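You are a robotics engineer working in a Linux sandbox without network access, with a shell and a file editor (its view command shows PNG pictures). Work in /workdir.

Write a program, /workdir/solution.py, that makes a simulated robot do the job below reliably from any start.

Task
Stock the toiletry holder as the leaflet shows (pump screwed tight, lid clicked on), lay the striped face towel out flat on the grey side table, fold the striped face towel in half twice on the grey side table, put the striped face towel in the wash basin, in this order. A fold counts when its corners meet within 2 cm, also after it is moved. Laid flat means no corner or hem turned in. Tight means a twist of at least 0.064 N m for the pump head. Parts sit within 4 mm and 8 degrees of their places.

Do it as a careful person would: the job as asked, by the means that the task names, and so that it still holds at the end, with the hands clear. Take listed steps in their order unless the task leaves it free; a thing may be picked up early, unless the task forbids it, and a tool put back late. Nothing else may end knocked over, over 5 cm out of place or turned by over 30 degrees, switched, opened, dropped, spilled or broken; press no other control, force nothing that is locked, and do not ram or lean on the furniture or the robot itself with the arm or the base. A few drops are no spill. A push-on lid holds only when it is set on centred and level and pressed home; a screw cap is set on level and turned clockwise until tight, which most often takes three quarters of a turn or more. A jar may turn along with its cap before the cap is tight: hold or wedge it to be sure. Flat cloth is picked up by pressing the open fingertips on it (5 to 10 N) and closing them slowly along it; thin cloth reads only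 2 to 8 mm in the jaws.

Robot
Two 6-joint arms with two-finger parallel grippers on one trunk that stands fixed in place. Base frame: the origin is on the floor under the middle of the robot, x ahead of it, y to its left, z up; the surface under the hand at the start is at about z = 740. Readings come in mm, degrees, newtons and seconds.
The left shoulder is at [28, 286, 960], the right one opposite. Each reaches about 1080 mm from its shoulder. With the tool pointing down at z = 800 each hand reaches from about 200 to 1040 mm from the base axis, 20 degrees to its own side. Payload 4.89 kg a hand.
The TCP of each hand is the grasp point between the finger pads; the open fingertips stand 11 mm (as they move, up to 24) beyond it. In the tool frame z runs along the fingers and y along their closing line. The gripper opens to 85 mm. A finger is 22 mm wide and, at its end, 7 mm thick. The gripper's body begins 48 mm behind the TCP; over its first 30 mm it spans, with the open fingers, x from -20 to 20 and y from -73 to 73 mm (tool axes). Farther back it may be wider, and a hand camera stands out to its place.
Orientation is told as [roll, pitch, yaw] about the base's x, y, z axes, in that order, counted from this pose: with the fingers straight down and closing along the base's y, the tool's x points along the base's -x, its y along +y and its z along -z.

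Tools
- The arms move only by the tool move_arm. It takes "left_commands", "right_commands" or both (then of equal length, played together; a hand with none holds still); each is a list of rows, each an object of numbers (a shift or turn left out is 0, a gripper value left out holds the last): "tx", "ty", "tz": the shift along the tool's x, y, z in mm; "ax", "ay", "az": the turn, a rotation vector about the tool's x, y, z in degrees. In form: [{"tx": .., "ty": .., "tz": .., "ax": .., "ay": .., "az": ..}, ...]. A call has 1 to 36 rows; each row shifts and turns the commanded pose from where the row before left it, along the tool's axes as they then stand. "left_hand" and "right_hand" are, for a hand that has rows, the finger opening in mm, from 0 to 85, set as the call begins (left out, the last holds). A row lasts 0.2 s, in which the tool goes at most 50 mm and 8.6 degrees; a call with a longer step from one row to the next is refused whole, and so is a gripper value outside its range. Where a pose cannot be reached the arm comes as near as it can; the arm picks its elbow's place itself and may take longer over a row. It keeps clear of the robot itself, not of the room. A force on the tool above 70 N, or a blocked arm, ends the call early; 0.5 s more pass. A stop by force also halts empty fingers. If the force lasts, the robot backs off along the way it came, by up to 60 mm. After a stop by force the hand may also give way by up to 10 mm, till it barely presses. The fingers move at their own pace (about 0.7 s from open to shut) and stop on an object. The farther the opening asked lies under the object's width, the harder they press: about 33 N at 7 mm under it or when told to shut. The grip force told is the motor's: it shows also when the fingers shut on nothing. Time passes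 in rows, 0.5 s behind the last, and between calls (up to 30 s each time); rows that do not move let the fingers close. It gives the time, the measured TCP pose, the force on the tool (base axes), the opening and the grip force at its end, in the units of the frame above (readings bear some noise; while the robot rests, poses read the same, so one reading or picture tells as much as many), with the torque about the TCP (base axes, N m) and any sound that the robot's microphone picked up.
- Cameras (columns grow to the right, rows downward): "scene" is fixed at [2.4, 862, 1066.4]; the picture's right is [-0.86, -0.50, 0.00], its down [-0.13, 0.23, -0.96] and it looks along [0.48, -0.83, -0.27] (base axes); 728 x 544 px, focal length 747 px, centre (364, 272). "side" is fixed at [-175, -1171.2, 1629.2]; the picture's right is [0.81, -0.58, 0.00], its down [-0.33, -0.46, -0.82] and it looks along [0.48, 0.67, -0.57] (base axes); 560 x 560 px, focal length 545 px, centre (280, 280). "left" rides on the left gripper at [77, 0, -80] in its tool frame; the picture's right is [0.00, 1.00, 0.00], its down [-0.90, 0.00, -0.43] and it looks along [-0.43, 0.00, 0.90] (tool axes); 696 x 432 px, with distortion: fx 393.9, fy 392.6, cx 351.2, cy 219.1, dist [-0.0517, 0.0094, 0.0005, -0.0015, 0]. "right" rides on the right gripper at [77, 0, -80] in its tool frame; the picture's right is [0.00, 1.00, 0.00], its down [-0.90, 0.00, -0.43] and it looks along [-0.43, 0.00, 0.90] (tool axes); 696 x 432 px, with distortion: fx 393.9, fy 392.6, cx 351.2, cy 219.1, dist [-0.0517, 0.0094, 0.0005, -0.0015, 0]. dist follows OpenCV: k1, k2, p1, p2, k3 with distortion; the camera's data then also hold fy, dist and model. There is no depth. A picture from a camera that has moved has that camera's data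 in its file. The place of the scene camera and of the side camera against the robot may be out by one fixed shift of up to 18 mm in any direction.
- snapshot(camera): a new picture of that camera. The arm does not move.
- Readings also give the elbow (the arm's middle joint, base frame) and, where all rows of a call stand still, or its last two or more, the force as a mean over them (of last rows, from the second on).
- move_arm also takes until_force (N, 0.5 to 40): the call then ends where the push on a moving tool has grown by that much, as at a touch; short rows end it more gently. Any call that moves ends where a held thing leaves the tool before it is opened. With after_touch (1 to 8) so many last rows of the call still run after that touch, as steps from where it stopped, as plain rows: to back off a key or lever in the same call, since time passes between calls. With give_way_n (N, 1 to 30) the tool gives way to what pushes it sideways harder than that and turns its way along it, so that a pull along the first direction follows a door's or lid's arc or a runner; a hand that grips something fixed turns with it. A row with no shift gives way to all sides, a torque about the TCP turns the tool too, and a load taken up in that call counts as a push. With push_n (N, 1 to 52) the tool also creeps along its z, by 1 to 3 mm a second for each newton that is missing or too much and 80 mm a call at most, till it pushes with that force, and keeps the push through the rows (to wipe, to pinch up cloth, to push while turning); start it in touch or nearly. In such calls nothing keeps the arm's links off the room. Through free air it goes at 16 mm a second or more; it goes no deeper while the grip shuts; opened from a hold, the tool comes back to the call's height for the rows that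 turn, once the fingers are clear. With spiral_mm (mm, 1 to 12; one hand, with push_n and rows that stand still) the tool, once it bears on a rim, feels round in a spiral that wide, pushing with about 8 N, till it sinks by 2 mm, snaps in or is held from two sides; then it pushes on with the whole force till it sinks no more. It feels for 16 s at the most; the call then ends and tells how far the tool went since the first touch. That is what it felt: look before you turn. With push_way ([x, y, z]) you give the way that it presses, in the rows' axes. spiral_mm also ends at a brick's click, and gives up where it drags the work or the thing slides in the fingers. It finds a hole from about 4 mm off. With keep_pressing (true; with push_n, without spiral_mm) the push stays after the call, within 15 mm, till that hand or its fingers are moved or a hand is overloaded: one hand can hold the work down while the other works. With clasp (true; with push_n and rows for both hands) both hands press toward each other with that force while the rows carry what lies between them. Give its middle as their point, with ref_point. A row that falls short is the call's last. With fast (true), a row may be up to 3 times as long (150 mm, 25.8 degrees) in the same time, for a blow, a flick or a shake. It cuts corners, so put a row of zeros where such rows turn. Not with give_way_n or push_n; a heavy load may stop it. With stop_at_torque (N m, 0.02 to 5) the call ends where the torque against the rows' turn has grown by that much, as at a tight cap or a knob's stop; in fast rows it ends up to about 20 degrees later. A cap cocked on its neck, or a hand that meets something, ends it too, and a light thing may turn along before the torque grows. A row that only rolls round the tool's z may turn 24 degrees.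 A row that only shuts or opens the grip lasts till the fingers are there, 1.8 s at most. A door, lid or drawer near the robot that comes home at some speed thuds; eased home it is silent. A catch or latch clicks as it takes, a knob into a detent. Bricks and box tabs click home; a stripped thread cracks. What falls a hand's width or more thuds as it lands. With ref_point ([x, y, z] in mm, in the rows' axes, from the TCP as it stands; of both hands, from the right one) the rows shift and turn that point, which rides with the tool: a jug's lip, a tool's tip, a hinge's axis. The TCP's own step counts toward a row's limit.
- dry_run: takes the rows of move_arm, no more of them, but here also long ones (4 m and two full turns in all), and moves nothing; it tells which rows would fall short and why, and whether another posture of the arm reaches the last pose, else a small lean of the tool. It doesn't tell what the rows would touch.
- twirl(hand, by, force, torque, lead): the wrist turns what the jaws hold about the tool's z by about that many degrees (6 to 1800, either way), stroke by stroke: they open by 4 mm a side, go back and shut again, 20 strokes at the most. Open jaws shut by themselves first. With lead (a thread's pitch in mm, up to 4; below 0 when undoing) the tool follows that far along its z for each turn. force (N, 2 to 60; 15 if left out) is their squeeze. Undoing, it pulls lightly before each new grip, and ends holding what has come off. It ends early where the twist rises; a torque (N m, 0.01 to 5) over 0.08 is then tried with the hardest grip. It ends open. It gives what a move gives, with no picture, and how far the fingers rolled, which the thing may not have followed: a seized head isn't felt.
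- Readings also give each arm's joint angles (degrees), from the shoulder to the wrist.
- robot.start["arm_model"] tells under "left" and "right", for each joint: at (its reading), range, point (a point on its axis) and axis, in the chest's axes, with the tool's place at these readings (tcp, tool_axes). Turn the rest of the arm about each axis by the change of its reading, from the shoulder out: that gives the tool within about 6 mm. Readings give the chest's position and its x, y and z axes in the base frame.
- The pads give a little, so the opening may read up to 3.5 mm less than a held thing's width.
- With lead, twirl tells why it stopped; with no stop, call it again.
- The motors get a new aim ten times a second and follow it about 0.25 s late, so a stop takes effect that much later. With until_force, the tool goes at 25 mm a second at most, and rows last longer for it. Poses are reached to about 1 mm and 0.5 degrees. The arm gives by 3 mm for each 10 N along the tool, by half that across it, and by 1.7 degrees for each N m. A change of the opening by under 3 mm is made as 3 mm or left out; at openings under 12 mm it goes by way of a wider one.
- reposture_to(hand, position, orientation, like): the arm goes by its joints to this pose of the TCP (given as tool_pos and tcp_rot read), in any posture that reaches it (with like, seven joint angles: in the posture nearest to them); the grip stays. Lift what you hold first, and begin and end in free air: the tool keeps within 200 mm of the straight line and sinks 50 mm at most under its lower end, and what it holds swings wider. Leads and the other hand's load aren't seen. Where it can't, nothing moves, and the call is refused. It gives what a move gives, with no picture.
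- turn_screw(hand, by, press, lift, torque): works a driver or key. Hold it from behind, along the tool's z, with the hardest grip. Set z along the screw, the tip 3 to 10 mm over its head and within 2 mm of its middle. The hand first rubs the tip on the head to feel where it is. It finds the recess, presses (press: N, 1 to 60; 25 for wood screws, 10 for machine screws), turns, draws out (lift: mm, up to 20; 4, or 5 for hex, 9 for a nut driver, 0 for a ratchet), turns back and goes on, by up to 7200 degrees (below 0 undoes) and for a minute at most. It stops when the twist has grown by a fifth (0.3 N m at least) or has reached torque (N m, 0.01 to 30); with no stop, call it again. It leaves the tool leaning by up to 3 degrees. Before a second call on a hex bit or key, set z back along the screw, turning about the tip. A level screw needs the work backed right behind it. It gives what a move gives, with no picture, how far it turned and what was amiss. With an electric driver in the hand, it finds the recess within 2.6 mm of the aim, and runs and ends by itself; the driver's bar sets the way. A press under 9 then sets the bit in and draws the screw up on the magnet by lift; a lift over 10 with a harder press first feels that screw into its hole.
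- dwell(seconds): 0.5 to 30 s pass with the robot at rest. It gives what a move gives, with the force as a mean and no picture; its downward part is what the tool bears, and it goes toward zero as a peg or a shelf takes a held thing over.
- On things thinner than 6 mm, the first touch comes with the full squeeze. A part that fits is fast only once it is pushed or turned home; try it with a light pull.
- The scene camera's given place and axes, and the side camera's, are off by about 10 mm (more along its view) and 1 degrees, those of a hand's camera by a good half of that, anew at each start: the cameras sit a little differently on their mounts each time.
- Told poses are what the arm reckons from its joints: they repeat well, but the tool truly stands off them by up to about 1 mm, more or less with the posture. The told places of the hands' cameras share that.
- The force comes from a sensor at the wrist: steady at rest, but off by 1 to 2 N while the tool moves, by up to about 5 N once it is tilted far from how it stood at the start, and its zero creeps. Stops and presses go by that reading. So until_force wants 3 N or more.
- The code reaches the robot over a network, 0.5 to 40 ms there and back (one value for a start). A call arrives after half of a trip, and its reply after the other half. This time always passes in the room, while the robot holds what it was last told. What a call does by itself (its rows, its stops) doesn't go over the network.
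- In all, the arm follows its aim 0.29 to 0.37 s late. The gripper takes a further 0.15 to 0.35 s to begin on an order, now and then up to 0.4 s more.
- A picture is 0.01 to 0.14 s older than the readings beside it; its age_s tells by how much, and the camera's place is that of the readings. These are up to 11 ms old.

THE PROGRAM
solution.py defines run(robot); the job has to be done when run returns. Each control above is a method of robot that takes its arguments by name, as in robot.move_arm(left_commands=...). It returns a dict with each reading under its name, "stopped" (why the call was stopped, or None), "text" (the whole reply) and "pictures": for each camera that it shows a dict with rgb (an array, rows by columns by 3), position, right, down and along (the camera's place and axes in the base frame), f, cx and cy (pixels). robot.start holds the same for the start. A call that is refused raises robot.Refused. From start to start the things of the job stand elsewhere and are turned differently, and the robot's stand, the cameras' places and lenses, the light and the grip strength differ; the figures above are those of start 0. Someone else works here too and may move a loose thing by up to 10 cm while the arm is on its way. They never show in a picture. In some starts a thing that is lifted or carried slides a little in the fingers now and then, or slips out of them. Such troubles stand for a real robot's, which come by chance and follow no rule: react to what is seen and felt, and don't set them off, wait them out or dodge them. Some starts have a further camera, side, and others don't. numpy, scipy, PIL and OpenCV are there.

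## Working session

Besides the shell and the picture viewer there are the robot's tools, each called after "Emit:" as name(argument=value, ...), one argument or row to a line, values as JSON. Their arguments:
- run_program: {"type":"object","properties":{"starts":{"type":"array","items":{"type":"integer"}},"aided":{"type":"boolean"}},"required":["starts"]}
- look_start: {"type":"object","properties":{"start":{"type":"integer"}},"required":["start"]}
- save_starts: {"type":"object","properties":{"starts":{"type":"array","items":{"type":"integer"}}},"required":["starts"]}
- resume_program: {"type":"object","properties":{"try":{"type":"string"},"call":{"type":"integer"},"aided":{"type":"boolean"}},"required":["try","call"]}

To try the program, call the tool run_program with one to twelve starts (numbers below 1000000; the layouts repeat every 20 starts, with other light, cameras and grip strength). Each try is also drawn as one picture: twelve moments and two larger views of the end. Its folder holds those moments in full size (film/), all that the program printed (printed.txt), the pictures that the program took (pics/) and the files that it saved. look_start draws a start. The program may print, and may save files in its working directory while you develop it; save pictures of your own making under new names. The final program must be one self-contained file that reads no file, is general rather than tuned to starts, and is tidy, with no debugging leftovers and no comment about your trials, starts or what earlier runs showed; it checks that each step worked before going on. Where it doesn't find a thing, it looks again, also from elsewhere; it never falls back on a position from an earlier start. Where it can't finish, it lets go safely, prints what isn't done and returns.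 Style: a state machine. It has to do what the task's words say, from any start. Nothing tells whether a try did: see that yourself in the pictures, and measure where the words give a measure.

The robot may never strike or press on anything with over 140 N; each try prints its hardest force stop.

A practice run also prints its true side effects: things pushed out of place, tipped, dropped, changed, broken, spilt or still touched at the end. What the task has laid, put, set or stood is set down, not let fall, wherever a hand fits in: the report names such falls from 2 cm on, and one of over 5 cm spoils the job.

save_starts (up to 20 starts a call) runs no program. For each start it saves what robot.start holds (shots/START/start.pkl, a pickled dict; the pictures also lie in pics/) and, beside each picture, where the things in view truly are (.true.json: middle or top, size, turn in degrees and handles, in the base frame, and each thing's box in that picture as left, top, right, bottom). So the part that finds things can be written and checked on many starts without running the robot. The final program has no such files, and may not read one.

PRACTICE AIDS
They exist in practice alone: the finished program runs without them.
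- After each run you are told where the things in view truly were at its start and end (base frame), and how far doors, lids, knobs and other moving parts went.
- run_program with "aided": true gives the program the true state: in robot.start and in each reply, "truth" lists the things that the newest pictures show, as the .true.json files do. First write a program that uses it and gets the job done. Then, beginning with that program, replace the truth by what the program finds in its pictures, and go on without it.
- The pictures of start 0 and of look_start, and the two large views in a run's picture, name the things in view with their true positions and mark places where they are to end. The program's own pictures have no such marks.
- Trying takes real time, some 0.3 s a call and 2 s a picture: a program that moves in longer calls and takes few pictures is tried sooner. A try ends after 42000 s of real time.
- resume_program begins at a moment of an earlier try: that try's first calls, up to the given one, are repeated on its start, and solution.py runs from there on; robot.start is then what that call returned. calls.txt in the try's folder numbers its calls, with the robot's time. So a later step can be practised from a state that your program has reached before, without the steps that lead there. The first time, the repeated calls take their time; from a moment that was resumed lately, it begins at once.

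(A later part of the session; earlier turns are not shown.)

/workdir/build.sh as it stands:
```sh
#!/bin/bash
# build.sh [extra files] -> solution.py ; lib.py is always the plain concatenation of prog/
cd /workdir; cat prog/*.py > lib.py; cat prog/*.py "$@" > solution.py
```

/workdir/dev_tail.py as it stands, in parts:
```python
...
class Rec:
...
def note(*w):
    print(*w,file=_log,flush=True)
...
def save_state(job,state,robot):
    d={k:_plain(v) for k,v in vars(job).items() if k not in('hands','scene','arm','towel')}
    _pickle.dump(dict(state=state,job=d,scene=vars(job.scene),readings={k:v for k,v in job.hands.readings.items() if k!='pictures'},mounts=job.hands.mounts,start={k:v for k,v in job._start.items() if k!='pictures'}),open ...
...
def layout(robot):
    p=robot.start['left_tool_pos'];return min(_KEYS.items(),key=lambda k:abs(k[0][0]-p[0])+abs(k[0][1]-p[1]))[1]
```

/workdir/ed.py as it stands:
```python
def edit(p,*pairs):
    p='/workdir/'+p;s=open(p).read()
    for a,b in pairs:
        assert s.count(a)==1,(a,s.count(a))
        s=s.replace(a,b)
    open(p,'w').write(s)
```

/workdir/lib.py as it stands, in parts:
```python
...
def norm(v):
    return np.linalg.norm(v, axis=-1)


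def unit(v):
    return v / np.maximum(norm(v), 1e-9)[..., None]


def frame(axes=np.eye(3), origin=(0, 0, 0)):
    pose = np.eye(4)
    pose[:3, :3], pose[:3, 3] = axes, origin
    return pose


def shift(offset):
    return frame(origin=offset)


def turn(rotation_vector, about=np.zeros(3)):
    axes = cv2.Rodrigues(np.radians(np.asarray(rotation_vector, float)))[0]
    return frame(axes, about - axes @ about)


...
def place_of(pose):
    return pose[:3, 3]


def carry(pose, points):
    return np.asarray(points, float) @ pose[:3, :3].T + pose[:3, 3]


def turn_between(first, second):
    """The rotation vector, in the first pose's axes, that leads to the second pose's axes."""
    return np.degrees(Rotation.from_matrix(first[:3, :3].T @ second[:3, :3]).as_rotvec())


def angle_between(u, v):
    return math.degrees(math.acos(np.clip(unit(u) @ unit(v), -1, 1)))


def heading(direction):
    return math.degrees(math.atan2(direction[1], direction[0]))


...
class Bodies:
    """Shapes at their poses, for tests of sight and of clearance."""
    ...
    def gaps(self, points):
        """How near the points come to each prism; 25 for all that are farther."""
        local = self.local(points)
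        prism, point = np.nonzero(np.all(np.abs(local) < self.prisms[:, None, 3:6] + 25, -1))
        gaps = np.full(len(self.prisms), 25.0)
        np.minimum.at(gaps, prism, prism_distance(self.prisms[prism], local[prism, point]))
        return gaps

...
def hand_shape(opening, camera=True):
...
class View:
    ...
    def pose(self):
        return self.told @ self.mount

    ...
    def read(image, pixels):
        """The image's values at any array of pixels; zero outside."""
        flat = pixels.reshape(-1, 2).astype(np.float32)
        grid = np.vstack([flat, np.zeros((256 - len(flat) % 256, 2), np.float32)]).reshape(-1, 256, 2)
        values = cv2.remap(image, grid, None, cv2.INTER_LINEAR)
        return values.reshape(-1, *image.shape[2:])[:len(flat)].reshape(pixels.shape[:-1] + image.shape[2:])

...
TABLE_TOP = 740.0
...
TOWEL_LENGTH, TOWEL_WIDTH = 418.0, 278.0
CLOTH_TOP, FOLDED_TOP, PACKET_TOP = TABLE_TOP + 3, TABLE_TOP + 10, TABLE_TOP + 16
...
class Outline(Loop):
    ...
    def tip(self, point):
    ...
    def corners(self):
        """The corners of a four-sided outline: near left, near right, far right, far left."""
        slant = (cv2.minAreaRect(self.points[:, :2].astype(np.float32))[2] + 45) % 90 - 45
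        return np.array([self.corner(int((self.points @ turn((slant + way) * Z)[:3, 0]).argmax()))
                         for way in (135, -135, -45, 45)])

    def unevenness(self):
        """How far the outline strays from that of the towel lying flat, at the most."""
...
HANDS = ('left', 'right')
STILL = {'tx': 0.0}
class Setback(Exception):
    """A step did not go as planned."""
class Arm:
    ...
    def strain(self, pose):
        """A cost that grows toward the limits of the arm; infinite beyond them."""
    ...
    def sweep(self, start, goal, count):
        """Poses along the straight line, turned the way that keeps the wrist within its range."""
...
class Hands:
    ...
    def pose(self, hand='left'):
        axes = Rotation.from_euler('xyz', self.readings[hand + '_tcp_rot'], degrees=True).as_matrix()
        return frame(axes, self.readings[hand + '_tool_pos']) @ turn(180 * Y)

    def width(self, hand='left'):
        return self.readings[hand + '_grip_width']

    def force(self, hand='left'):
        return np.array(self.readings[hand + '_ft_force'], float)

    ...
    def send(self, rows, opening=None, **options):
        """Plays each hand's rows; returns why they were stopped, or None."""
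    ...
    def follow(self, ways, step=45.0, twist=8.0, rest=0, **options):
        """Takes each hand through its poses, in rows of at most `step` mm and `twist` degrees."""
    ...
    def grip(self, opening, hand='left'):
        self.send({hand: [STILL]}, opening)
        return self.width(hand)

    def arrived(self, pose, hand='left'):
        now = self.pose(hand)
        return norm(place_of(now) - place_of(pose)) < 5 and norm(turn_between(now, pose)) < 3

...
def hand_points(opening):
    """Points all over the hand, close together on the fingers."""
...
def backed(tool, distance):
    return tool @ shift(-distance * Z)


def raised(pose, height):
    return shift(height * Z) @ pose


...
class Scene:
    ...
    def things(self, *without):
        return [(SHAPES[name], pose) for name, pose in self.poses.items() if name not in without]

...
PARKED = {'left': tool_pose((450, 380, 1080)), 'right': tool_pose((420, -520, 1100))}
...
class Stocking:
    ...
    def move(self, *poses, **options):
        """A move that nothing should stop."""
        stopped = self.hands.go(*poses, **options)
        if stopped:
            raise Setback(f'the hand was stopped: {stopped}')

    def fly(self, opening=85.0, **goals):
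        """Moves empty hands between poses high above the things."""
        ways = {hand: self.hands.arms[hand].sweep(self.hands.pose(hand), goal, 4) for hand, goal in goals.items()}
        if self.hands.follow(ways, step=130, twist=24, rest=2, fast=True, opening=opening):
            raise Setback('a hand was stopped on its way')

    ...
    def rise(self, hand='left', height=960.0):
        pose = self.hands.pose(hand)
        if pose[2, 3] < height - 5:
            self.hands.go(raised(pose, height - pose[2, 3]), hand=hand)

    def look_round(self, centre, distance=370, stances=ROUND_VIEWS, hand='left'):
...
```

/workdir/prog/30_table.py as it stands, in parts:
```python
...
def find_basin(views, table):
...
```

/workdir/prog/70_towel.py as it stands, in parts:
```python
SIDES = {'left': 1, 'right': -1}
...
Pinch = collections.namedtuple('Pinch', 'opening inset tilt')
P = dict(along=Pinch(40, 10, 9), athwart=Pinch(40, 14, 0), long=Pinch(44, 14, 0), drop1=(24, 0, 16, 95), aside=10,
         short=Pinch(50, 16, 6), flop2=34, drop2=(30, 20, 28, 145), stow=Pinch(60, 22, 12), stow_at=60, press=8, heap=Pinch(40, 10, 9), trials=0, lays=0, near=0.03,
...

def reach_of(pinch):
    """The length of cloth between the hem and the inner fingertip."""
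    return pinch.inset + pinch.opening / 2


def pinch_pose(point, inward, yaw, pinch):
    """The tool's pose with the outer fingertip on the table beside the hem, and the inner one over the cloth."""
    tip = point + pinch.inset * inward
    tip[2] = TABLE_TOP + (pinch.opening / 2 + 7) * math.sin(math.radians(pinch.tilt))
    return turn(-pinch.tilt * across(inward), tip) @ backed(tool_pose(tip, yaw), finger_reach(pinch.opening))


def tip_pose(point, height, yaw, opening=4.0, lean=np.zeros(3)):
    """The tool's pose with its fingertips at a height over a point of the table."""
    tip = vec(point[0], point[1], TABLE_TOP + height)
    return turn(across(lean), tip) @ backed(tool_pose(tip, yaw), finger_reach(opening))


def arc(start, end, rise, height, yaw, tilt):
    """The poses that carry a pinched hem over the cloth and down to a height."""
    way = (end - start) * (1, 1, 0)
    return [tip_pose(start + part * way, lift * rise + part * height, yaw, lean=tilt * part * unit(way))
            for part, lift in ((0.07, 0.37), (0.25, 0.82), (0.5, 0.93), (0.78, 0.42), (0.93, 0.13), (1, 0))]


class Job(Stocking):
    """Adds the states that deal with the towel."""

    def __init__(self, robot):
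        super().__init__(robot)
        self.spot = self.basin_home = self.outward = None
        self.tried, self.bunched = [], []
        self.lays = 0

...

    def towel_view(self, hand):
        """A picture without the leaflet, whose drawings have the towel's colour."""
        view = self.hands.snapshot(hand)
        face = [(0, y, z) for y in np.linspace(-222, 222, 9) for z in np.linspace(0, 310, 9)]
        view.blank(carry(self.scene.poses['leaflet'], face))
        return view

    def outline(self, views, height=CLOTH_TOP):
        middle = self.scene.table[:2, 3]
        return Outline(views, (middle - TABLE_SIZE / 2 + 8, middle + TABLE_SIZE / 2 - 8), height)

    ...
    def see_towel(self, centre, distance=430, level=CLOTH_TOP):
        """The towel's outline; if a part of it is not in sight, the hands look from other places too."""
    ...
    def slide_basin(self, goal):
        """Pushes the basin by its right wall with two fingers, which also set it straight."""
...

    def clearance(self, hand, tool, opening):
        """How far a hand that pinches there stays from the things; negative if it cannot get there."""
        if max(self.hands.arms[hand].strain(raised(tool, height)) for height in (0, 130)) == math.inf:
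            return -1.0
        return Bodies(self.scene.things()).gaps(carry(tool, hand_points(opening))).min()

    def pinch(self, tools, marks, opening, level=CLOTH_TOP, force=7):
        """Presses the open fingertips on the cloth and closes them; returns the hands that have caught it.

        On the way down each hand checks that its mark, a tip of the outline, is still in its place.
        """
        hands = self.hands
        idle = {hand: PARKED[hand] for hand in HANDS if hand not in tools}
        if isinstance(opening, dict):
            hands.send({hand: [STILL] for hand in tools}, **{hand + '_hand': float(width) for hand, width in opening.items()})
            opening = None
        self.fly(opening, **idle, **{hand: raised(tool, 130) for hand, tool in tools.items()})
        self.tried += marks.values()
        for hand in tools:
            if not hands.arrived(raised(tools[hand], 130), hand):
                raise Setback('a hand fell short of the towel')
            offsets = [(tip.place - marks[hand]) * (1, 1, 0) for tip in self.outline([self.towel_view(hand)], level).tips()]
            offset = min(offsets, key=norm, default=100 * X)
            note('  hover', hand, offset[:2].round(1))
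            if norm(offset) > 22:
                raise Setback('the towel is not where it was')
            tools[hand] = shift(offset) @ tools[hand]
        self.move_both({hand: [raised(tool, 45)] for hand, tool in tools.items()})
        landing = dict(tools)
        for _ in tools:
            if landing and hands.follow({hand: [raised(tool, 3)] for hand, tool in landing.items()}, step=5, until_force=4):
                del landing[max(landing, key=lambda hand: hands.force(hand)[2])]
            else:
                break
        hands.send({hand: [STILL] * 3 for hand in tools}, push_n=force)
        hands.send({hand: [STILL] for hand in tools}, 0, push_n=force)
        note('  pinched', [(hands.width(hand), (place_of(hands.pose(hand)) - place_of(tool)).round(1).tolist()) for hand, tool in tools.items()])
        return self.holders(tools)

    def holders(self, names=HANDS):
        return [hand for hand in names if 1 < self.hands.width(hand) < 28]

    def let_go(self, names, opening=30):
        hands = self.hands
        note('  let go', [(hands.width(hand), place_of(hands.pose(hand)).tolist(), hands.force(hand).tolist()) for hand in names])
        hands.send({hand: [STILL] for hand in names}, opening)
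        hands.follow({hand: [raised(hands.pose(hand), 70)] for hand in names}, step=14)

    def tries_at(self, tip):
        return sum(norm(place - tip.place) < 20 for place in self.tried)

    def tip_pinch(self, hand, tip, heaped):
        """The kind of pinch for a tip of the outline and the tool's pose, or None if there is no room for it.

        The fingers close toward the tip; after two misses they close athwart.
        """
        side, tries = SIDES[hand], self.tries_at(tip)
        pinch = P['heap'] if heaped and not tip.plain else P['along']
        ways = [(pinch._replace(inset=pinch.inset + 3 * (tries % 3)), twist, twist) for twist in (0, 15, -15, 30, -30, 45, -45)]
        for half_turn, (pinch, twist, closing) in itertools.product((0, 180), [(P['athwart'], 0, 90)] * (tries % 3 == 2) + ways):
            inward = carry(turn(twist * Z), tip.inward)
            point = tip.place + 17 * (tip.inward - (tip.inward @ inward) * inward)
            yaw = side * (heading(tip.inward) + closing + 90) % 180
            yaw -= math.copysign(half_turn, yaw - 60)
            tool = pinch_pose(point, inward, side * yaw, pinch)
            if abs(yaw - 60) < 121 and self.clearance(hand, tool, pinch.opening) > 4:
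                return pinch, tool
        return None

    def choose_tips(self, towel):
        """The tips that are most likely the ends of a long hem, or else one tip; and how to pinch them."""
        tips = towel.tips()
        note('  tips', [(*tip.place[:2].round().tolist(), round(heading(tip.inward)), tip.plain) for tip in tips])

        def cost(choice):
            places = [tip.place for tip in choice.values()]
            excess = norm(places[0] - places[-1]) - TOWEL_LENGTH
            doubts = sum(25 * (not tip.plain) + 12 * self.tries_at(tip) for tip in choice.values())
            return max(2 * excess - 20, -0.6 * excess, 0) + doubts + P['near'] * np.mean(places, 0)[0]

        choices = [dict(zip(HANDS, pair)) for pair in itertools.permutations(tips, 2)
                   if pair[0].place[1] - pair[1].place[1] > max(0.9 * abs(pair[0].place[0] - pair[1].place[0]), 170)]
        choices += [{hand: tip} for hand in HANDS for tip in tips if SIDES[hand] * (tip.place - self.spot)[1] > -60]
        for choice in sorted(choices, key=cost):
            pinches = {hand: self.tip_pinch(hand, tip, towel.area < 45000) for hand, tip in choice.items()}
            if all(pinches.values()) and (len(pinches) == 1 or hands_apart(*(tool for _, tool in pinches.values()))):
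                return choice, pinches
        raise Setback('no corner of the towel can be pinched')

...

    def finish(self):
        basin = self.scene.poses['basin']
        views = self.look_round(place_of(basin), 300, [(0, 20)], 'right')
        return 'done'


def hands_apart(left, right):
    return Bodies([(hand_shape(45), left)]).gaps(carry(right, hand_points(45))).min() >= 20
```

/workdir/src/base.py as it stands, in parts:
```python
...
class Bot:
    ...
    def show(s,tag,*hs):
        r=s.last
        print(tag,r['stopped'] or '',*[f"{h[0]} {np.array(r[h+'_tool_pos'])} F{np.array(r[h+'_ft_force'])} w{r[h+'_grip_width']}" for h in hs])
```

```bash
cd /workdir && cp prog/70_towel.py src/70_towel_run023.py && export OMP_NUM_THREADS=1 OPENBLAS_NUM_THREADS=1 && python - <<'E'
from ed import edit
import re
s=open('prog/70_towel.py').read()
def cut(s,a,b,new):
    i=s.index(a);j=s.index(b,i);return s[:i]+new+s[j:]
s=cut(s,"P = dict(","\n\n\ndef reach_of","""CORNER_PINCH, ATHWART_PINCH = Pinch(40, 10, 9), Pinch(40, 14, 0)
P = dict(stack=Pinch(72, 27, 10), press=10, stow_height=14, stow_open=40, stow_lean=0, stow_angle=34, trials=0, short_first=False)

# A fold: its pinch, the height of its arc, the fingers' height and lean where they let go, how far
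# beyond them the hem then lands, and the level of the cloth.
Fold = collections.namedtuple('Fold', 'pinch rise height tilt flop level')
LONG_FOLD = Fold(Pinch(44, 14, 0), 95, 16, 0, 36, CLOTH_TOP)
SHORT_FOLD = Fold(Pinch(50, 16, 6), 145, 28, 20, 34, FOLDED_TOP)""")
s=cut(s,"def reach_of","def pinch_pose","")
s=cut(s,"def arc(","class Job",'''def arc(start, end, yaw, fold):
    """The poses that carry a pinched hem over the cloth and down."""
    way = (end - start) * (1, 1, 0)
    return [tip_pose(start + part * way, lift * fold.rise + part * fold.height, yaw, lean=fold.tilt * part * unit(way))
            for part, lift in ((0.07, 0.37), (0.25, 0.82), (0.5, 0.93), (0.78, 0.42), (0.93, 0.13), (1, 0))]


def hands_apart(left, right):
    return Bodies([(hand_shape(45), left)]).gaps(carry(right, hand_points(45))).min() >= 20


''')
s=s[:s.index("\n\n\ndef hands_apart(left, right):\n    return Bodies([(hand_shape(45), left)]).gaps(carry(right, hand_points(45))).min() >= 20\n",s.index("def finish"))]+"\n"
s=cut(s,"        self.spot = self.basin_home","    def towel_view",'''        self.spot = self.basin_home = self.towel = None
        self.tried, self.bunched = [], []
        self.lays = 0

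    def move_both(self, ways, **options):
        stopped = self.hands.follow(ways, **options)
        if stopped:
            raise Setback(f'a hand was stopped: {stopped}')

''')
s=cut(s,"    def clearance(","    def holders",'''    def clearance(self, hand, tool, opening):
        """How far a hand that pinches there stays from the things; negative if it cannot get there."""
        if max(self.hands.arms[hand].strain(raised(tool, height)) for height in (0, 130)) == math.inf:
            return -1.0
        points = np.vstack([hand_points(width) for width in range(opening, 0, -14)])
        return Bodies(self.scene.things()).gaps(carry(tool, points)).min()

    def pinch(self, tools, marks, opening, level=CLOTH_TOP, force=7):
        """Presses the open fingertips on the cloth and closes them; returns the hands that have caught it.

        On the way down each hand checks that its mark, a tip of the outline, is still in its place.
        """
        hands = self.hands
        idle = {hand: PARKED[hand] for hand in HANDS if hand not in tools}
        self.fly(opening, **idle, **{hand: raised(tool, 130) for hand, tool in tools.items()})
        self.tried += marks.values()
        for hand in tools:
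            if not hands.arrived(raised(tools[hand], 130), hand):
                raise Setback('a hand fell short of the towel')
            offsets = [(tip.place - marks[hand]) * (1, 1, 0) for tip in self.outline([self.towel_view(hand)], level).tips()]
            offset = min(offsets, key=norm, default=100 * X)
            note('  hover', hand, offset[:2].round(1))
            if norm(offset) > 22:
                raise Setback('the towel is not where it was')
            tools[hand] = shift(offset) @ tools[hand]
        self.move_both({hand: [raised(tool, 45)] for hand, tool in tools.items()})
        landing = dict(tools)
        for _ in tools:
            if landing and hands.follow({hand: [raised(tool, 3)] for hand, tool in landing.items()}, step=5, until_force=4):
                del landing[max(landing, key=lambda hand: hands.force(hand)[2])]
            else:
                break
        hands.send({hand: [STILL] * 3 for hand in tools}, push_n=force)
        note('  pressed', [(hands.force(hand)[2], (place_of(hands.pose(hand)) - place_of(tool)).round(1).tolist()) for hand, tool in tools.items()])
        hands.send({hand: [STILL] for hand in tools}, 0, push_n=force)
        note('  pinched', [(hands.width(hand), (place_of(hands.pose(hand)) - place_of(tool)).round(1).tolist()) for hand, tool in tools.items()])
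        return self.holders(tools)

''')
s=s.replace("if 1 < self.hands.width(hand) < 28]","if 1 < self.hands.width(hand) < 29]")
s=cut(s,"    def tries_at","    def finish",'''    def tries_at(self, tip):
        return sum(int(norm(place - tip.place) < 20) for place in self.tried)

    def tip_pinch(self, hand, tip):
        """The kind of pinch for a tip of the outline and the tool's pose, or None if there is no room for it.

        The fingers close toward the tip; after two misses they close athwart.
        """
        side, tries = SIDES[hand], self.tries_at(tip) % 3
        pinch = CORNER_PINCH._replace(inset=CORNER_PINCH.inset + 3 * tries)
        ways = [(ATHWART_PINCH, 0, 90)] * (tries == 2) + [(pinch, twist, twist) for twist in (0, 15, -15, 30, -30, 45, -45)]
        for half_turn, (pinch, twist, closing) in itertools.product((0, 180), ways):
            inward = carry(turn(twist * Z), tip.inward)
            point = tip.place + 17 * (tip.inward - (tip.inward @ inward) * inward)
            yaw = side * (heading(tip.inward) + closing + 90) % 180
            yaw -= math.copysign(half_turn, yaw - 60)
            tool = pinch_pose(point, inward, side * yaw, pinch)
            if abs(yaw - 60) < 121 and self.clearance(hand, tool, pinch.opening) > 4:
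                return pinch, tool
        return None

    def choose_tips(self, towel):
        """The tips that are most likely the ends of a hem, best a long one, or else one tip; and how to pinch them."""
        tips = towel.tips()
        note('  tips', [(*tip.place[:2].round().tolist(), round(heading(tip.inward)), tip.plain) for tip in tips])
        doubt = 100 if self.lays or self.tried or P['short_first'] else 25

        def cost(choice):
            first, second = (list(choice.values())[end] for end in (0, -1))
            line = second.place - first.place
            excess = norm(line) - TOWEL_LENGTH
            opposite = first.plain and second.plain and max(angle_between(first.inward, line), angle_between(second.inward, -line)) < 22
            doubts = sum(doubt * (not tip.plain) + 20 * self.tries_at(tip) for tip in choice.values())
            return max(2 * excess - 20, -0.5 * excess, 0) + doubts + 120 * opposite + 0.015 * (first.place + second.place)[0]

        choices = [dict(zip(HANDS, pair)) for pair in itertools.permutations(tips, 2)
                   if norm(pair[0].place - pair[1].place) > 140 and angle_between(pair[0].place - pair[1].place, Y) < 100]
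        choices += [{hand: tip} for hand in HANDS for tip in tips if SIDES[hand] * (tip.place - self.spot)[1] > -60]
        for choice in sorted(choices, key=cost):
            pinches = {hand: self.tip_pinch(hand, tip) for hand, tip in choice.items()}
            if all(pinches.values()) and (len(pinches) == 1 or hands_apart(*(tool for _, tool in pinches.values()))):
                return choice, pinches
        raise Setback('no corner of the towel can be pinched')

    def spread(self):
        """Looks whether the towel lies flat; if not, takes it up by its corners."""
        self.towel = towel = self.see_towel(self.spot)
        if towel.whole and towel.unevenness() < 10 + min(max(self.lays - 3, 0), 3):
            return 'fold_long'
        if self.lays > 4:
            return 'done'
        tips, pinches = self.choose_tips(towel)
        self.bunched = [hand for hand, (pinch, _) in pinches.items() if pinch is ATHWART_PINCH]
        tools = {hand: tool for hand, (_, tool) in pinches.items()}
        note('  chosen', {hand: (*tip.place[:2].round().tolist(), round(heading(tools[hand][:3, 1]) - 90)) for hand, tip in tips.items()}, self.bunched)
        caught = self.pinch(tools, {hand: tip.place for hand, tip in tips.items()}, CORNER_PINCH.opening)
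        if len(caught) < len(tools):
            self.let_go(tools)
            raise Setback('a corner was missed')
        self.tried = []
        return 'lay' if len(caught) == 2 else 'trail'

    def lay(self):
        """Lifts the towel by two corners, draws it taut and lays it down toward the robot."""
        hands = self.hands

        def pair_at(x, half, height):
            return {hand: tip_pose(self.spot + (x + 80 * (hand in self.bunched and x < 0), side * half, 0), height, 60 * side,
                                   lean=min(310 - height, 0) / 3.5 * X) for hand, side in SIDES.items()}

        def span():
            return place_of(hands.pose('left')) - place_of(hands.pose('right'))

        far, near = TOWEL_WIDTH / 2, -TOWEL_WIDTH / 2
        half = max(norm(span()) / 2 - 12, 110)
        starts, goals = {hand: raised(hands.pose(hand), 100) for hand in HANDS}, pair_at(far + 45, half, 285)
        middle = np.mean([place_of(pose) for pose in (*starts.values(), *goals.values())], 0)
        halfway = {hand: frame((start @ turn(turn_between(start, goals[hand]) / 2))[:3, :3],
                               middle + SIDES[hand] * half * unit(unit(span()) + Y)) for hand, start in starts.items()}
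        hands.follow({hand: [starts[hand], halfway[hand], goals[hand]] for hand in HANDS}, step=35)
        for _ in range(3):
            if len(self.holders()) == 2 and hands.force('right')[1] - hands.force('left')[1] < 2.5:
                hands.follow({hand: [pose] for hand, pose in pair_at(far + 45, 255, 285).items()}, step=3, until_force=3)
                note('  stretched', round(norm(span())), hands.force('left'), hands.force('right'))
        note('  taut', round(norm(span())), hands.force('left'), hands.force('right'), hands.width('left'), hands.width('right'))
        if len(self.holders()) < 2:
            return 'trail'
        turning = max(near + 50, 400 - self.spot[0])
        way = [(far + 45, 285), (far + 15, 265), (far - 30, 210), (turning + 40, 210), (turning, 310), (far + 45, 300),
               (far + 45, 285), (far + 15, 270), (far - 30, 240)]
        if norm(span()) < 320:  # by a short hem it is too long for the room, and gets a pleat
            way = [(x, height + TOWEL_LENGTH - TOWEL_WIDTH) for x, height in way] + [(far - 110, 295), (far - 40, 225)]
        way = [pair_at(x, norm(span()) / 2 - 3, height) for x, height in way + [(near + 60, 50), (near + 25, 19), (near + 5, 7)]]
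        if hands.follow({hand: [poses[hand] for poses in way] for hand in HANDS}, step=30) and hands.pose()[2, 3] > 820:
            return 'trail'
        self.let_go(HANDS, 24)
        self.lays += 1
        return 'spread'

    def trail(self):
        """Lets the towel hang from one hand, and draws it out on the table so that its corners show."""
        hands = self.hands
        for hand in self.holders()[:1]:
            side, other = SIDES[hand], HANDS[hand == 'left']
            hands.grip(60, other)
            self.rise(other, 1050)
            self.fly(**{other: PARKED[other]})
            start, end = self.spot + (70, -side * 130, 0), self.spot + (-100, side * 195, 0)
            way = [(0, 460, 35), (0.1, 410, 30)] * int(hands.pose(hand)[2, 3] < 820) + [(0.9, 45, 0), (1, 7, 0)]
            way = [tip_pose(start + part * (end - start), height, 60 * side, lean=lean * unit(end - start))
                   for part, height, lean in way]
            note('  trail', [round(hands.arms[hand].strain(pose), 1) for pose in way])
            self.rise(hand, 860)
            self.move(*(pose for pose in way if hands.arms[hand].strain(pose) < math.inf), hand=hand, step=35)
            self.let_go([hand], 24)
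        self.lays += 1
        return 'spread'

    def fold_over(self, ends, fold):
        """Carries each hand's point of the hem over to its mate.

        `ends` gives for each hand: its point and the mate, the corners next to them, and the hand's yaw.
        """
        hands, pinch = self.hands, fold.pinch
        ways = {hand: unit(end - start) for hand, (start, end, *_) in ends.items()}
        tools = {hand: pinch_pose(start, ways[hand], yaw, pinch) for hand, (start, *_, yaw) in ends.items()}
        note('  clear', [round(self.clearance(hand, tool, pinch.opening)) for hand, tool in tools.items()])
        if len(self.pinch(tools, {hand: end[2] for hand, end in ends.items()}, pinch.opening, fold.level)) < len(tools):
            self.let_go(tools)
            raise Setback('the hem was missed')
        starts = {hand: place_of(hands.pose(hand)) for hand in ends}
        goals = {hand: end - (fold.flop + 0.38 * pinch.opening) * ways[hand] for hand, (_, end, *_) in ends.items()}
        self.move_both({hand: arc(starts[hand], goals[hand], ends[hand][-1], fold)[:4] for hand in ends}, step=30)
        for hand, (_, end, _, mate, _) in ends.items():
            points = self.outline([self.towel_view(hand)], fold.level).points - mate
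            ahead, aside = points @ ways[hand], points @ unit(end - mate - (end - mate) @ ways[hand] * ways[hand])
            hem = ahead[(np.abs(ahead) < 45) & (aside > 18) & (aside < 60)]
            note('  mate', hand, mate[:2], len(hem), len(hem) and (np.median(hem) * ways[hand])[:2])
            if len(hem) > 20:
                goals[hand] = end + (np.median(hem) - (end - mate) @ ways[hand] - fold.flop) * ways[hand]
        self.move_both({hand: arc(starts[hand], goals[hand], ends[hand][-1], fold)[4:] for hand in ends}, step=15)
        self.let_go(ends, pinch.opening - 20)

    def fold_long(self):
        """Lays the far hem on the near one, a little to the left, as the second fold draws the inner layer back."""
        near_left, near_right, far_right, far_left = self.towel.corners()
        hem = unit(far_left + near_left - far_right - near_right)
        middle = (near_left + near_right) / 2 + 10 * hem
        half = norm(far_left - far_right) / 2 - 16
        ends = {}
        for hand, far, near in (('left', far_left, near_left), ('right', far_right, near_right)):
            side = SIDES[hand]
            start, end = far - 16 * side * hem, middle + side * half * unit(near_left - near_right)
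            ends[hand] = start, end, far, near, heading(hem) - 90 + 90 * side
        self.fold_over(ends, LONG_FOLD)
        return 'fold_short'

    def fold_short(self):
        """Lays the right end on the left one."""
        towel = self.see_towel(self.spot - 68 * X, 350, FOLDED_TOP)
        near_left, near_right, far_right, far_left = towel.corners()
        start, end = near_right + 64 * unit(far_right - near_right), near_left + 66 * unit(far_left - near_left)
        yaw = heading(near_left - near_right) - 90
        poses = [pinch_pose(start, unit(end - start), yaw, SHORT_FOLD.pinch), *arc(start, end, yaw, SHORT_FOLD)]
        strains = {hand: max(map(self.hands.arms[hand].strain, poses)) for hand in HANDS}
        note('  strains', strains)
        hand = min(strains, key=lambda hand: strains[hand] + (hand == 'left'))
        self.fold_over({hand: (start, end, near_right, near_left, yaw)}, SHORT_FOLD)
        return 'return_basin'

    def see_basin(self):
        scene = self.scene
        self.rise('right')
        views = self.look_round(place_of(scene.poses['basin']), 400, [(0, 15), (-50, 10)], 'right')
        scene.poses['basin'], share = find_basin(views, scene.table)
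        note('  basin', place_of(scene.poses['basin']), heading(scene.poses['basin'][:3, 0]), share)
        return scene.poses['basin']

    def return_basin(self):
        self.rise()
        self.fly(left=PARKED['left'])
        if self.basin_home[1, 3] - self.see_basin()[1, 3] > 30:
            self.slide_basin(place_of(self.basin_home))
            self.see_basin()
        return 'stow'

    def take_packet(self, towel):
        """Pinches the four corners of the folded towel, so that they stay together, and peels it off the table."""
        near_left, near_right, _, _ = towel.corners()
        pinch = P['stack']
        for angle in (42, 55, 68):
            inward = carry(turn(angle * Z), unit(near_right - near_left))
            yaw = heading(inward) + 90
            tool = pinch_pose(near_left, inward, yaw, pinch)
            note('  clear', angle, round(self.clearance('right', tool, pinch.opening)))
            if self.clearance('right', tool, pinch.opening) > 4:
                break
        self.pinch({'right': tool}, {'right': near_left}, pinch.opening, PACKET_TOP, P['press'])
        report(self, 'pinched')
        if self.hands.width('right') < 6:
            self.let_go(['right'], 50)
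            raise Setback('not all layers were caught')
        start = place_of(self.hands.pose('right'))
        self.move_both({'right': [tip_pose(start + run * inward, height, yaw) for run, height in ((10, 63), (63, 165), (100, 240), (100, 300))]}, step=30)
        report(self, 'hanging')

    def packet_way(self, place, outward):
        """The poses that draw the hanging towel down on a place, with its corners pointing `outward`."""
        lean, height = P['stow_lean'], P['stow_height']
        way = [(-150, 300, 0), (-150, 250, 0), (-135, 220, 0), (-95, 185, 0), (5, 72, lean / 2), (55, height + 10, lean), (100, height, lean)]
        return [tip_pose(place + run * outward, height + place[2] - TABLE_TOP, heading(outward) - 90, 10, lean * outward) for run, height, lean in way]

    def lay_packet(self, way):
        hands = self.hands
        self.move(*hands.arms['right'].sweep(hands.pose('right'), way[0], 4), hand='right', step=30, rest=3)
        self.move_both({'right': way[1:]}, step=22)
        note('  let go', hands.width('right'), place_of(hands.pose('right')), hands.force('right'))
        report(self, 'down')
        hands.grip(P['stow_open'], 'right')
        self.move_both({'right': [backed(way[-1], 60), raised(backed(way[-1], 60), 60)]}, step=12)

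    def stow(self):
        """Lays the folded towel lengthwise in the basin."""
        scene, hands = self.scene, self.hands
        towel = self.see_towel(self.spot + (-68, 100, 0), 350, PACKET_TOP)
        self.take_packet(towel)
        if P['trials']:
            P['trials'] -= 1
            self.lay_packet(self.packet_way(self.spot + (-55, 85, 0), carry(turn(P['stow_angle'] * Z), Y)))
            return 'stow'
        basin, bodies = scene.poses['basin'], scene.bodies()

        def cost(way):
            gap = min(bodies.gaps(carry(pose, hand_points(40))).min() for pose in way)
            note('  way', [round(float(hands.arms['right'].strain(pose)), 1) for pose in way], gap)
            return max(map(hands.arms['right'].strain, way)) + max(12 - gap, 0)

        diagonal = carry(turn(P['stow_angle'] * Z), basin[:3, 0])
        self.lay_packet(min((self.packet_way(carry(basin, (0, 0, 4)), side * diagonal) for side in (1, -1)), key=cost))
        return 'finish'

''')
open('prog/70_towel.py','w').write(s)
E
cat > x.py <<'E'
def corners_now(job):
    t=[t for t in job.hands.readings.get('truth',[]) if t['name']=='striped face towel']
    return np.array(t[0]['own_corners']) if t else None
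def report(job,label):
    c=corners_now(job)
    if c is None: return 0
    s=max(norm(a[:2]-b[:2]) for a in c for b in c)
    if s<70:
        m=c.mean(0);tip=carry(job.hands.pose('right'),(0,0,24.5))
        note('  >>',f'{label:10s}','w',job.hands.width('right'),'mid',m.round().astype(int),'-tip',(m-tip).round().astype(int),'|',' '.join(str((p-m).round().astype(int)) for p in c),'spread',round(s))
    else: note('  >>',label,' '.join(f'({p[0]:.0f},{p[1]:.0f},{p[2]-740:.0f})' for p in c),'spread',round(s))
    return s
def loop(job,robot,state,until=('done',),most=5):
    setbacks=0;stows=0
    while state not in until:
        save_state(job,state,robot);note('==',state,job.part,robot.n,job.hands.readings['time'])
        try:
            old=state;state=getattr(job,state)()
            if old in('lay','trail','fold_long','fold_short','stow'): s=report(job,old)
            if old=='stow':
                if s>60 and state=='stow': break
        except Setback as e:
            print(state,e);note('!!',e);setbacks+=1
            if setbacks>=most or state in('finish','return_basin'):break
            if job.holders(): job.let_go(job.holders())
            if state not in ('stow','fold_short'): state='spread'
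        except Exception as e:
            note(_tb.format_exc());print(state,repr(e));break
        if state in('take','screw','press') or state=='survey' and 'holder' in job.scene.poses: state='map_towel'
    save_state(job,state,robot)
S={1:dict(stack=Pinch(60,20,12)),
2:dict(stack=Pinch(72,27,10)),
3:dict(stack=Pinch(84,34,9),stow_open=50),
4:dict(stack=Pinch(72,27,10),stow_height=8,stow_lean=15),
5:dict(stack=Pinch(66,27,14),press=7),
6:dict(stack=Pinch(72,27,6),press=14)}
V={0:(1,0),10:(2,0),15:(3,0),1:(4,0),11:(5,1),18:(6,0),2:(1,1),3:(2,0),4:(3,1),5:(4,0),7:(5,0),14:(6,0)}
def run(robot):
    v=V[layout(robot)]
    P.update(S[v[0]],short_first=v[1],trials=1)
    robot=Rec(robot);job=Job(robot);job._start={k:v for k,v in robot.start.items() if k!='pictures'}
    loop(job,robot,'map_table')
E
./build.sh dev_tail.py x.py; cat t11.py; grep -n "def find_basin" -A28 prog/30_table.py
```

```text
from t8 import *
lib.note=lambda *a:None
for a in sys.argv[2:]:
    st,i=a.split(':');run=f'{sys.argv[1]}_start{st}';n=states(run,('spread',))[int(i)][1]
    j=job_at(run,n);V,D=views_at(j,run,n+1);o=j.outline(V);tips,p=j.choose_tips(o)
    print(a,{h:(tips[h].place[:2].round().tolist(),round(heading(p[h][1][:3,1])-90),round(j.clearance(h,p[h][1],40))) for h in tips})
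93:def find_basin(views, table):
94-    plan = map_of(views, TABLE_TOP + 50, coloured(PINK))
95-    pose, _ = match_outline(plan, *ring(160, 105, 30, 20), range(-39, 40, 3),
96-                            within(table @ shift((-50, -320, 0)), (250, 200)), TABLE_TOP)
97-    if pose is None:
98-        return None, 0.0
99-    return max((fit(SHAPES['basin'], pose @ shift((x, y, 0)), views, spans=(10, 5, 3, 2),
100-                    give=(0.02, 0.02, 10, 30, 30, 0.2)) for x in (-12, 0, 12) for y in (-24, -12, 0, 12)),
101-               key=share_of)
102-
103-
104-def find_leaflet(views, table):
105-    """The leaflet's pose, at the middle of its foot. It stands on the table and leans back."""
106-    plan = map_of(views, TABLE_TOP, brightness)
107-    half = LEAFLET_WIDTH / 2
108-    points = [(0, y, 0) for y in np.arange(-half + 5, half, 10)] + [(x, y, 0) for x in (8, 16, 24) for y in (-half, half)]
109-    normals = [-X if x == 0 else np.sign(y) * Y for x, y, _ in points]
110-    foot, _ = match_outline(plan, np.array(points), np.array(normals), range(-20, 21),
111-                            within(table @ shift((120, 0, 0)), (200, 140)), TABLE_TOP)
112-    return foot @ turn(18 * Y)
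113-
114-
115-def find_heap(views, table, ranges):
116-    """The middle and the radius of the largest heap of cloth of a colour on the table."""
117-    mask = (map_of(views, TABLE_TOP + 15, coloured(ranges)) > 0.6) & within(table, TABLE_SIZE / 2 - 10)
118-    count, labels, stats, _ = cv2.connectedComponentsWithStats(cv2.erode(mask.astype(np.uint8), np.ones((5, 5))))
119-    if count < 2 or stats[1:, cv2.CC_STAT_AREA].max() < 600:
120-        return None
121-    points = MAP_POINTS[labels == 1 + stats[1:, cv2.CC_STAT_AREA].argmax()]
```

```bash
cd /workdir; ls; wc -l prog/*.py; cat build.sh; cat x.py
```

```text
ba.json
ba.py
build.sh
dev_tail.py
devlib.py
dims.py
dims2.py
dv.py
ed.py
f2.py
f2h.py
lg.py
lib.py
ly.py
mont.py
notes.txt
nts.py
o1.txt
o2.txt
pics
prog
rectv.py
runs
sc.py
shots
solution.py
src
start0
sw.py
t1.py
t10.py
t11.py
t12.py
t13.py
t14.py
t15.py
t16.py
t17.py
t18.py
t19.py
t2.py
t3.py
t4.py
t5.py
t6.py
t7.py
t8.py
t9.py
t_cal.py
t_dry.py
t_find.py
t_hold.py
t_plan.py
t_table.py
tc.py
times.py
tl.py
tr.py
truth.py
v
x.py
x023.py
x1.py
xs.py
    83 prog/00_head.py
   142 prog/10_shapes.py
   169 prog/20_vision.py
   154 prog/25_parts.py
   133 prog/30_table.py
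   110 prog/35_cloth.py
   157 prog/40_robot.py
   158 prog/50_plan.py
   158 prog/55_scene.py
   350 prog/60_stock.py
   422 prog/70_towel.py
  2036 total
#!/bin/bash
# build.sh [extra files] -> solution.py ; lib.py is always the plain concatenation of prog/
cd /workdir; cat prog/*.py > lib.py; cat prog/*.py "$@" > solution.py
def corners_now(job):
    t=[t for t in job.hands.readings.get('truth',[]) if t['name']=='striped face towel']
    return np.array(t[0]['own_corners']) if t else None
def report(job,label):
    c=corners_now(job)
    if c is None: return 0
    s=max(norm(a[:2]-b[:2]) for a in c for b in c)
    if s<70:
        m=c.mean(0);tip=carry(job.hands.pose('right'),(0,0,24.5))
        note('  >>',f'{label:10s}','w',job.hands.width('right'),'mid',m.round().astype(int),'-tip',(m-tip).round().astype(int),'|',' '.join(str((p-m).round().astype(int)) for p in c),'spread',round(s))
    else: note('  >>',label,' '.join(f'({p[0]:.0f},{p[1]:.0f},{p[2]-740:.0f})' for p in c),'spread',round(s))
    return s
def loop(job,robot,state,until=('done',),most=5):
    setbacks=0;stows=0
    while state not in until:
        save_state(job,state,robot);note('==',state,job.part,robot.n,job.hands.readings['time'])
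        try:
            old=state;state=getattr(job,state)()
            if old in('lay','trail','fold_long','fold_short','stow'): s=report(job,old)
            if old=='stow':
                if s>60 and state=='stow': break
        except Setback as e:
            print(state,e);note('!!',e);setbacks+=1
            if setbacks>=most or state in('finish','return_basin'):break
            if job.holders(): job.let_go(job.holders())
            if state not in ('stow','fold_short'): state='spread'
        except Exception as e:
            note(_tb.format_exc());print(state,repr(e));break
        if state in('take','screw','press') or state=='survey' and 'holder' in job.scene.poses: state='map_towel'
    save_state(job,state,robot)
S={1:dict(stack=Pinch(60,20,12)),
2:dict(stack=Pinch(72,27,10)),
3:dict(stack=Pinch(84,34,9),stow_open=50),
4:dict(stack=Pinch(72,27,10),stow_height=8,stow_lean=15),
5:dict(stack=Pinch(66,27,14),press=7),
6:dict(stack=Pinch(72,27,6),press=14)}
V={0:(1,0),10:(2,0),15:(3,0),1:(4,0),11:(5,1),18:(6,0),2:(1,1),3:(2,0),4:(3,1),5:(4,0),7:(5,0),14:(6,0)}
def run(robot):
    v=V[layout(robot)]
    P.update(S[v[0]],short_first=v[1],trials=1)
    robot=Rec(robot);job=Job(robot);job._start={k:v for k,v in robot.start.items() if k!='pictures'}
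    loop(job,robot,'map_table')
```

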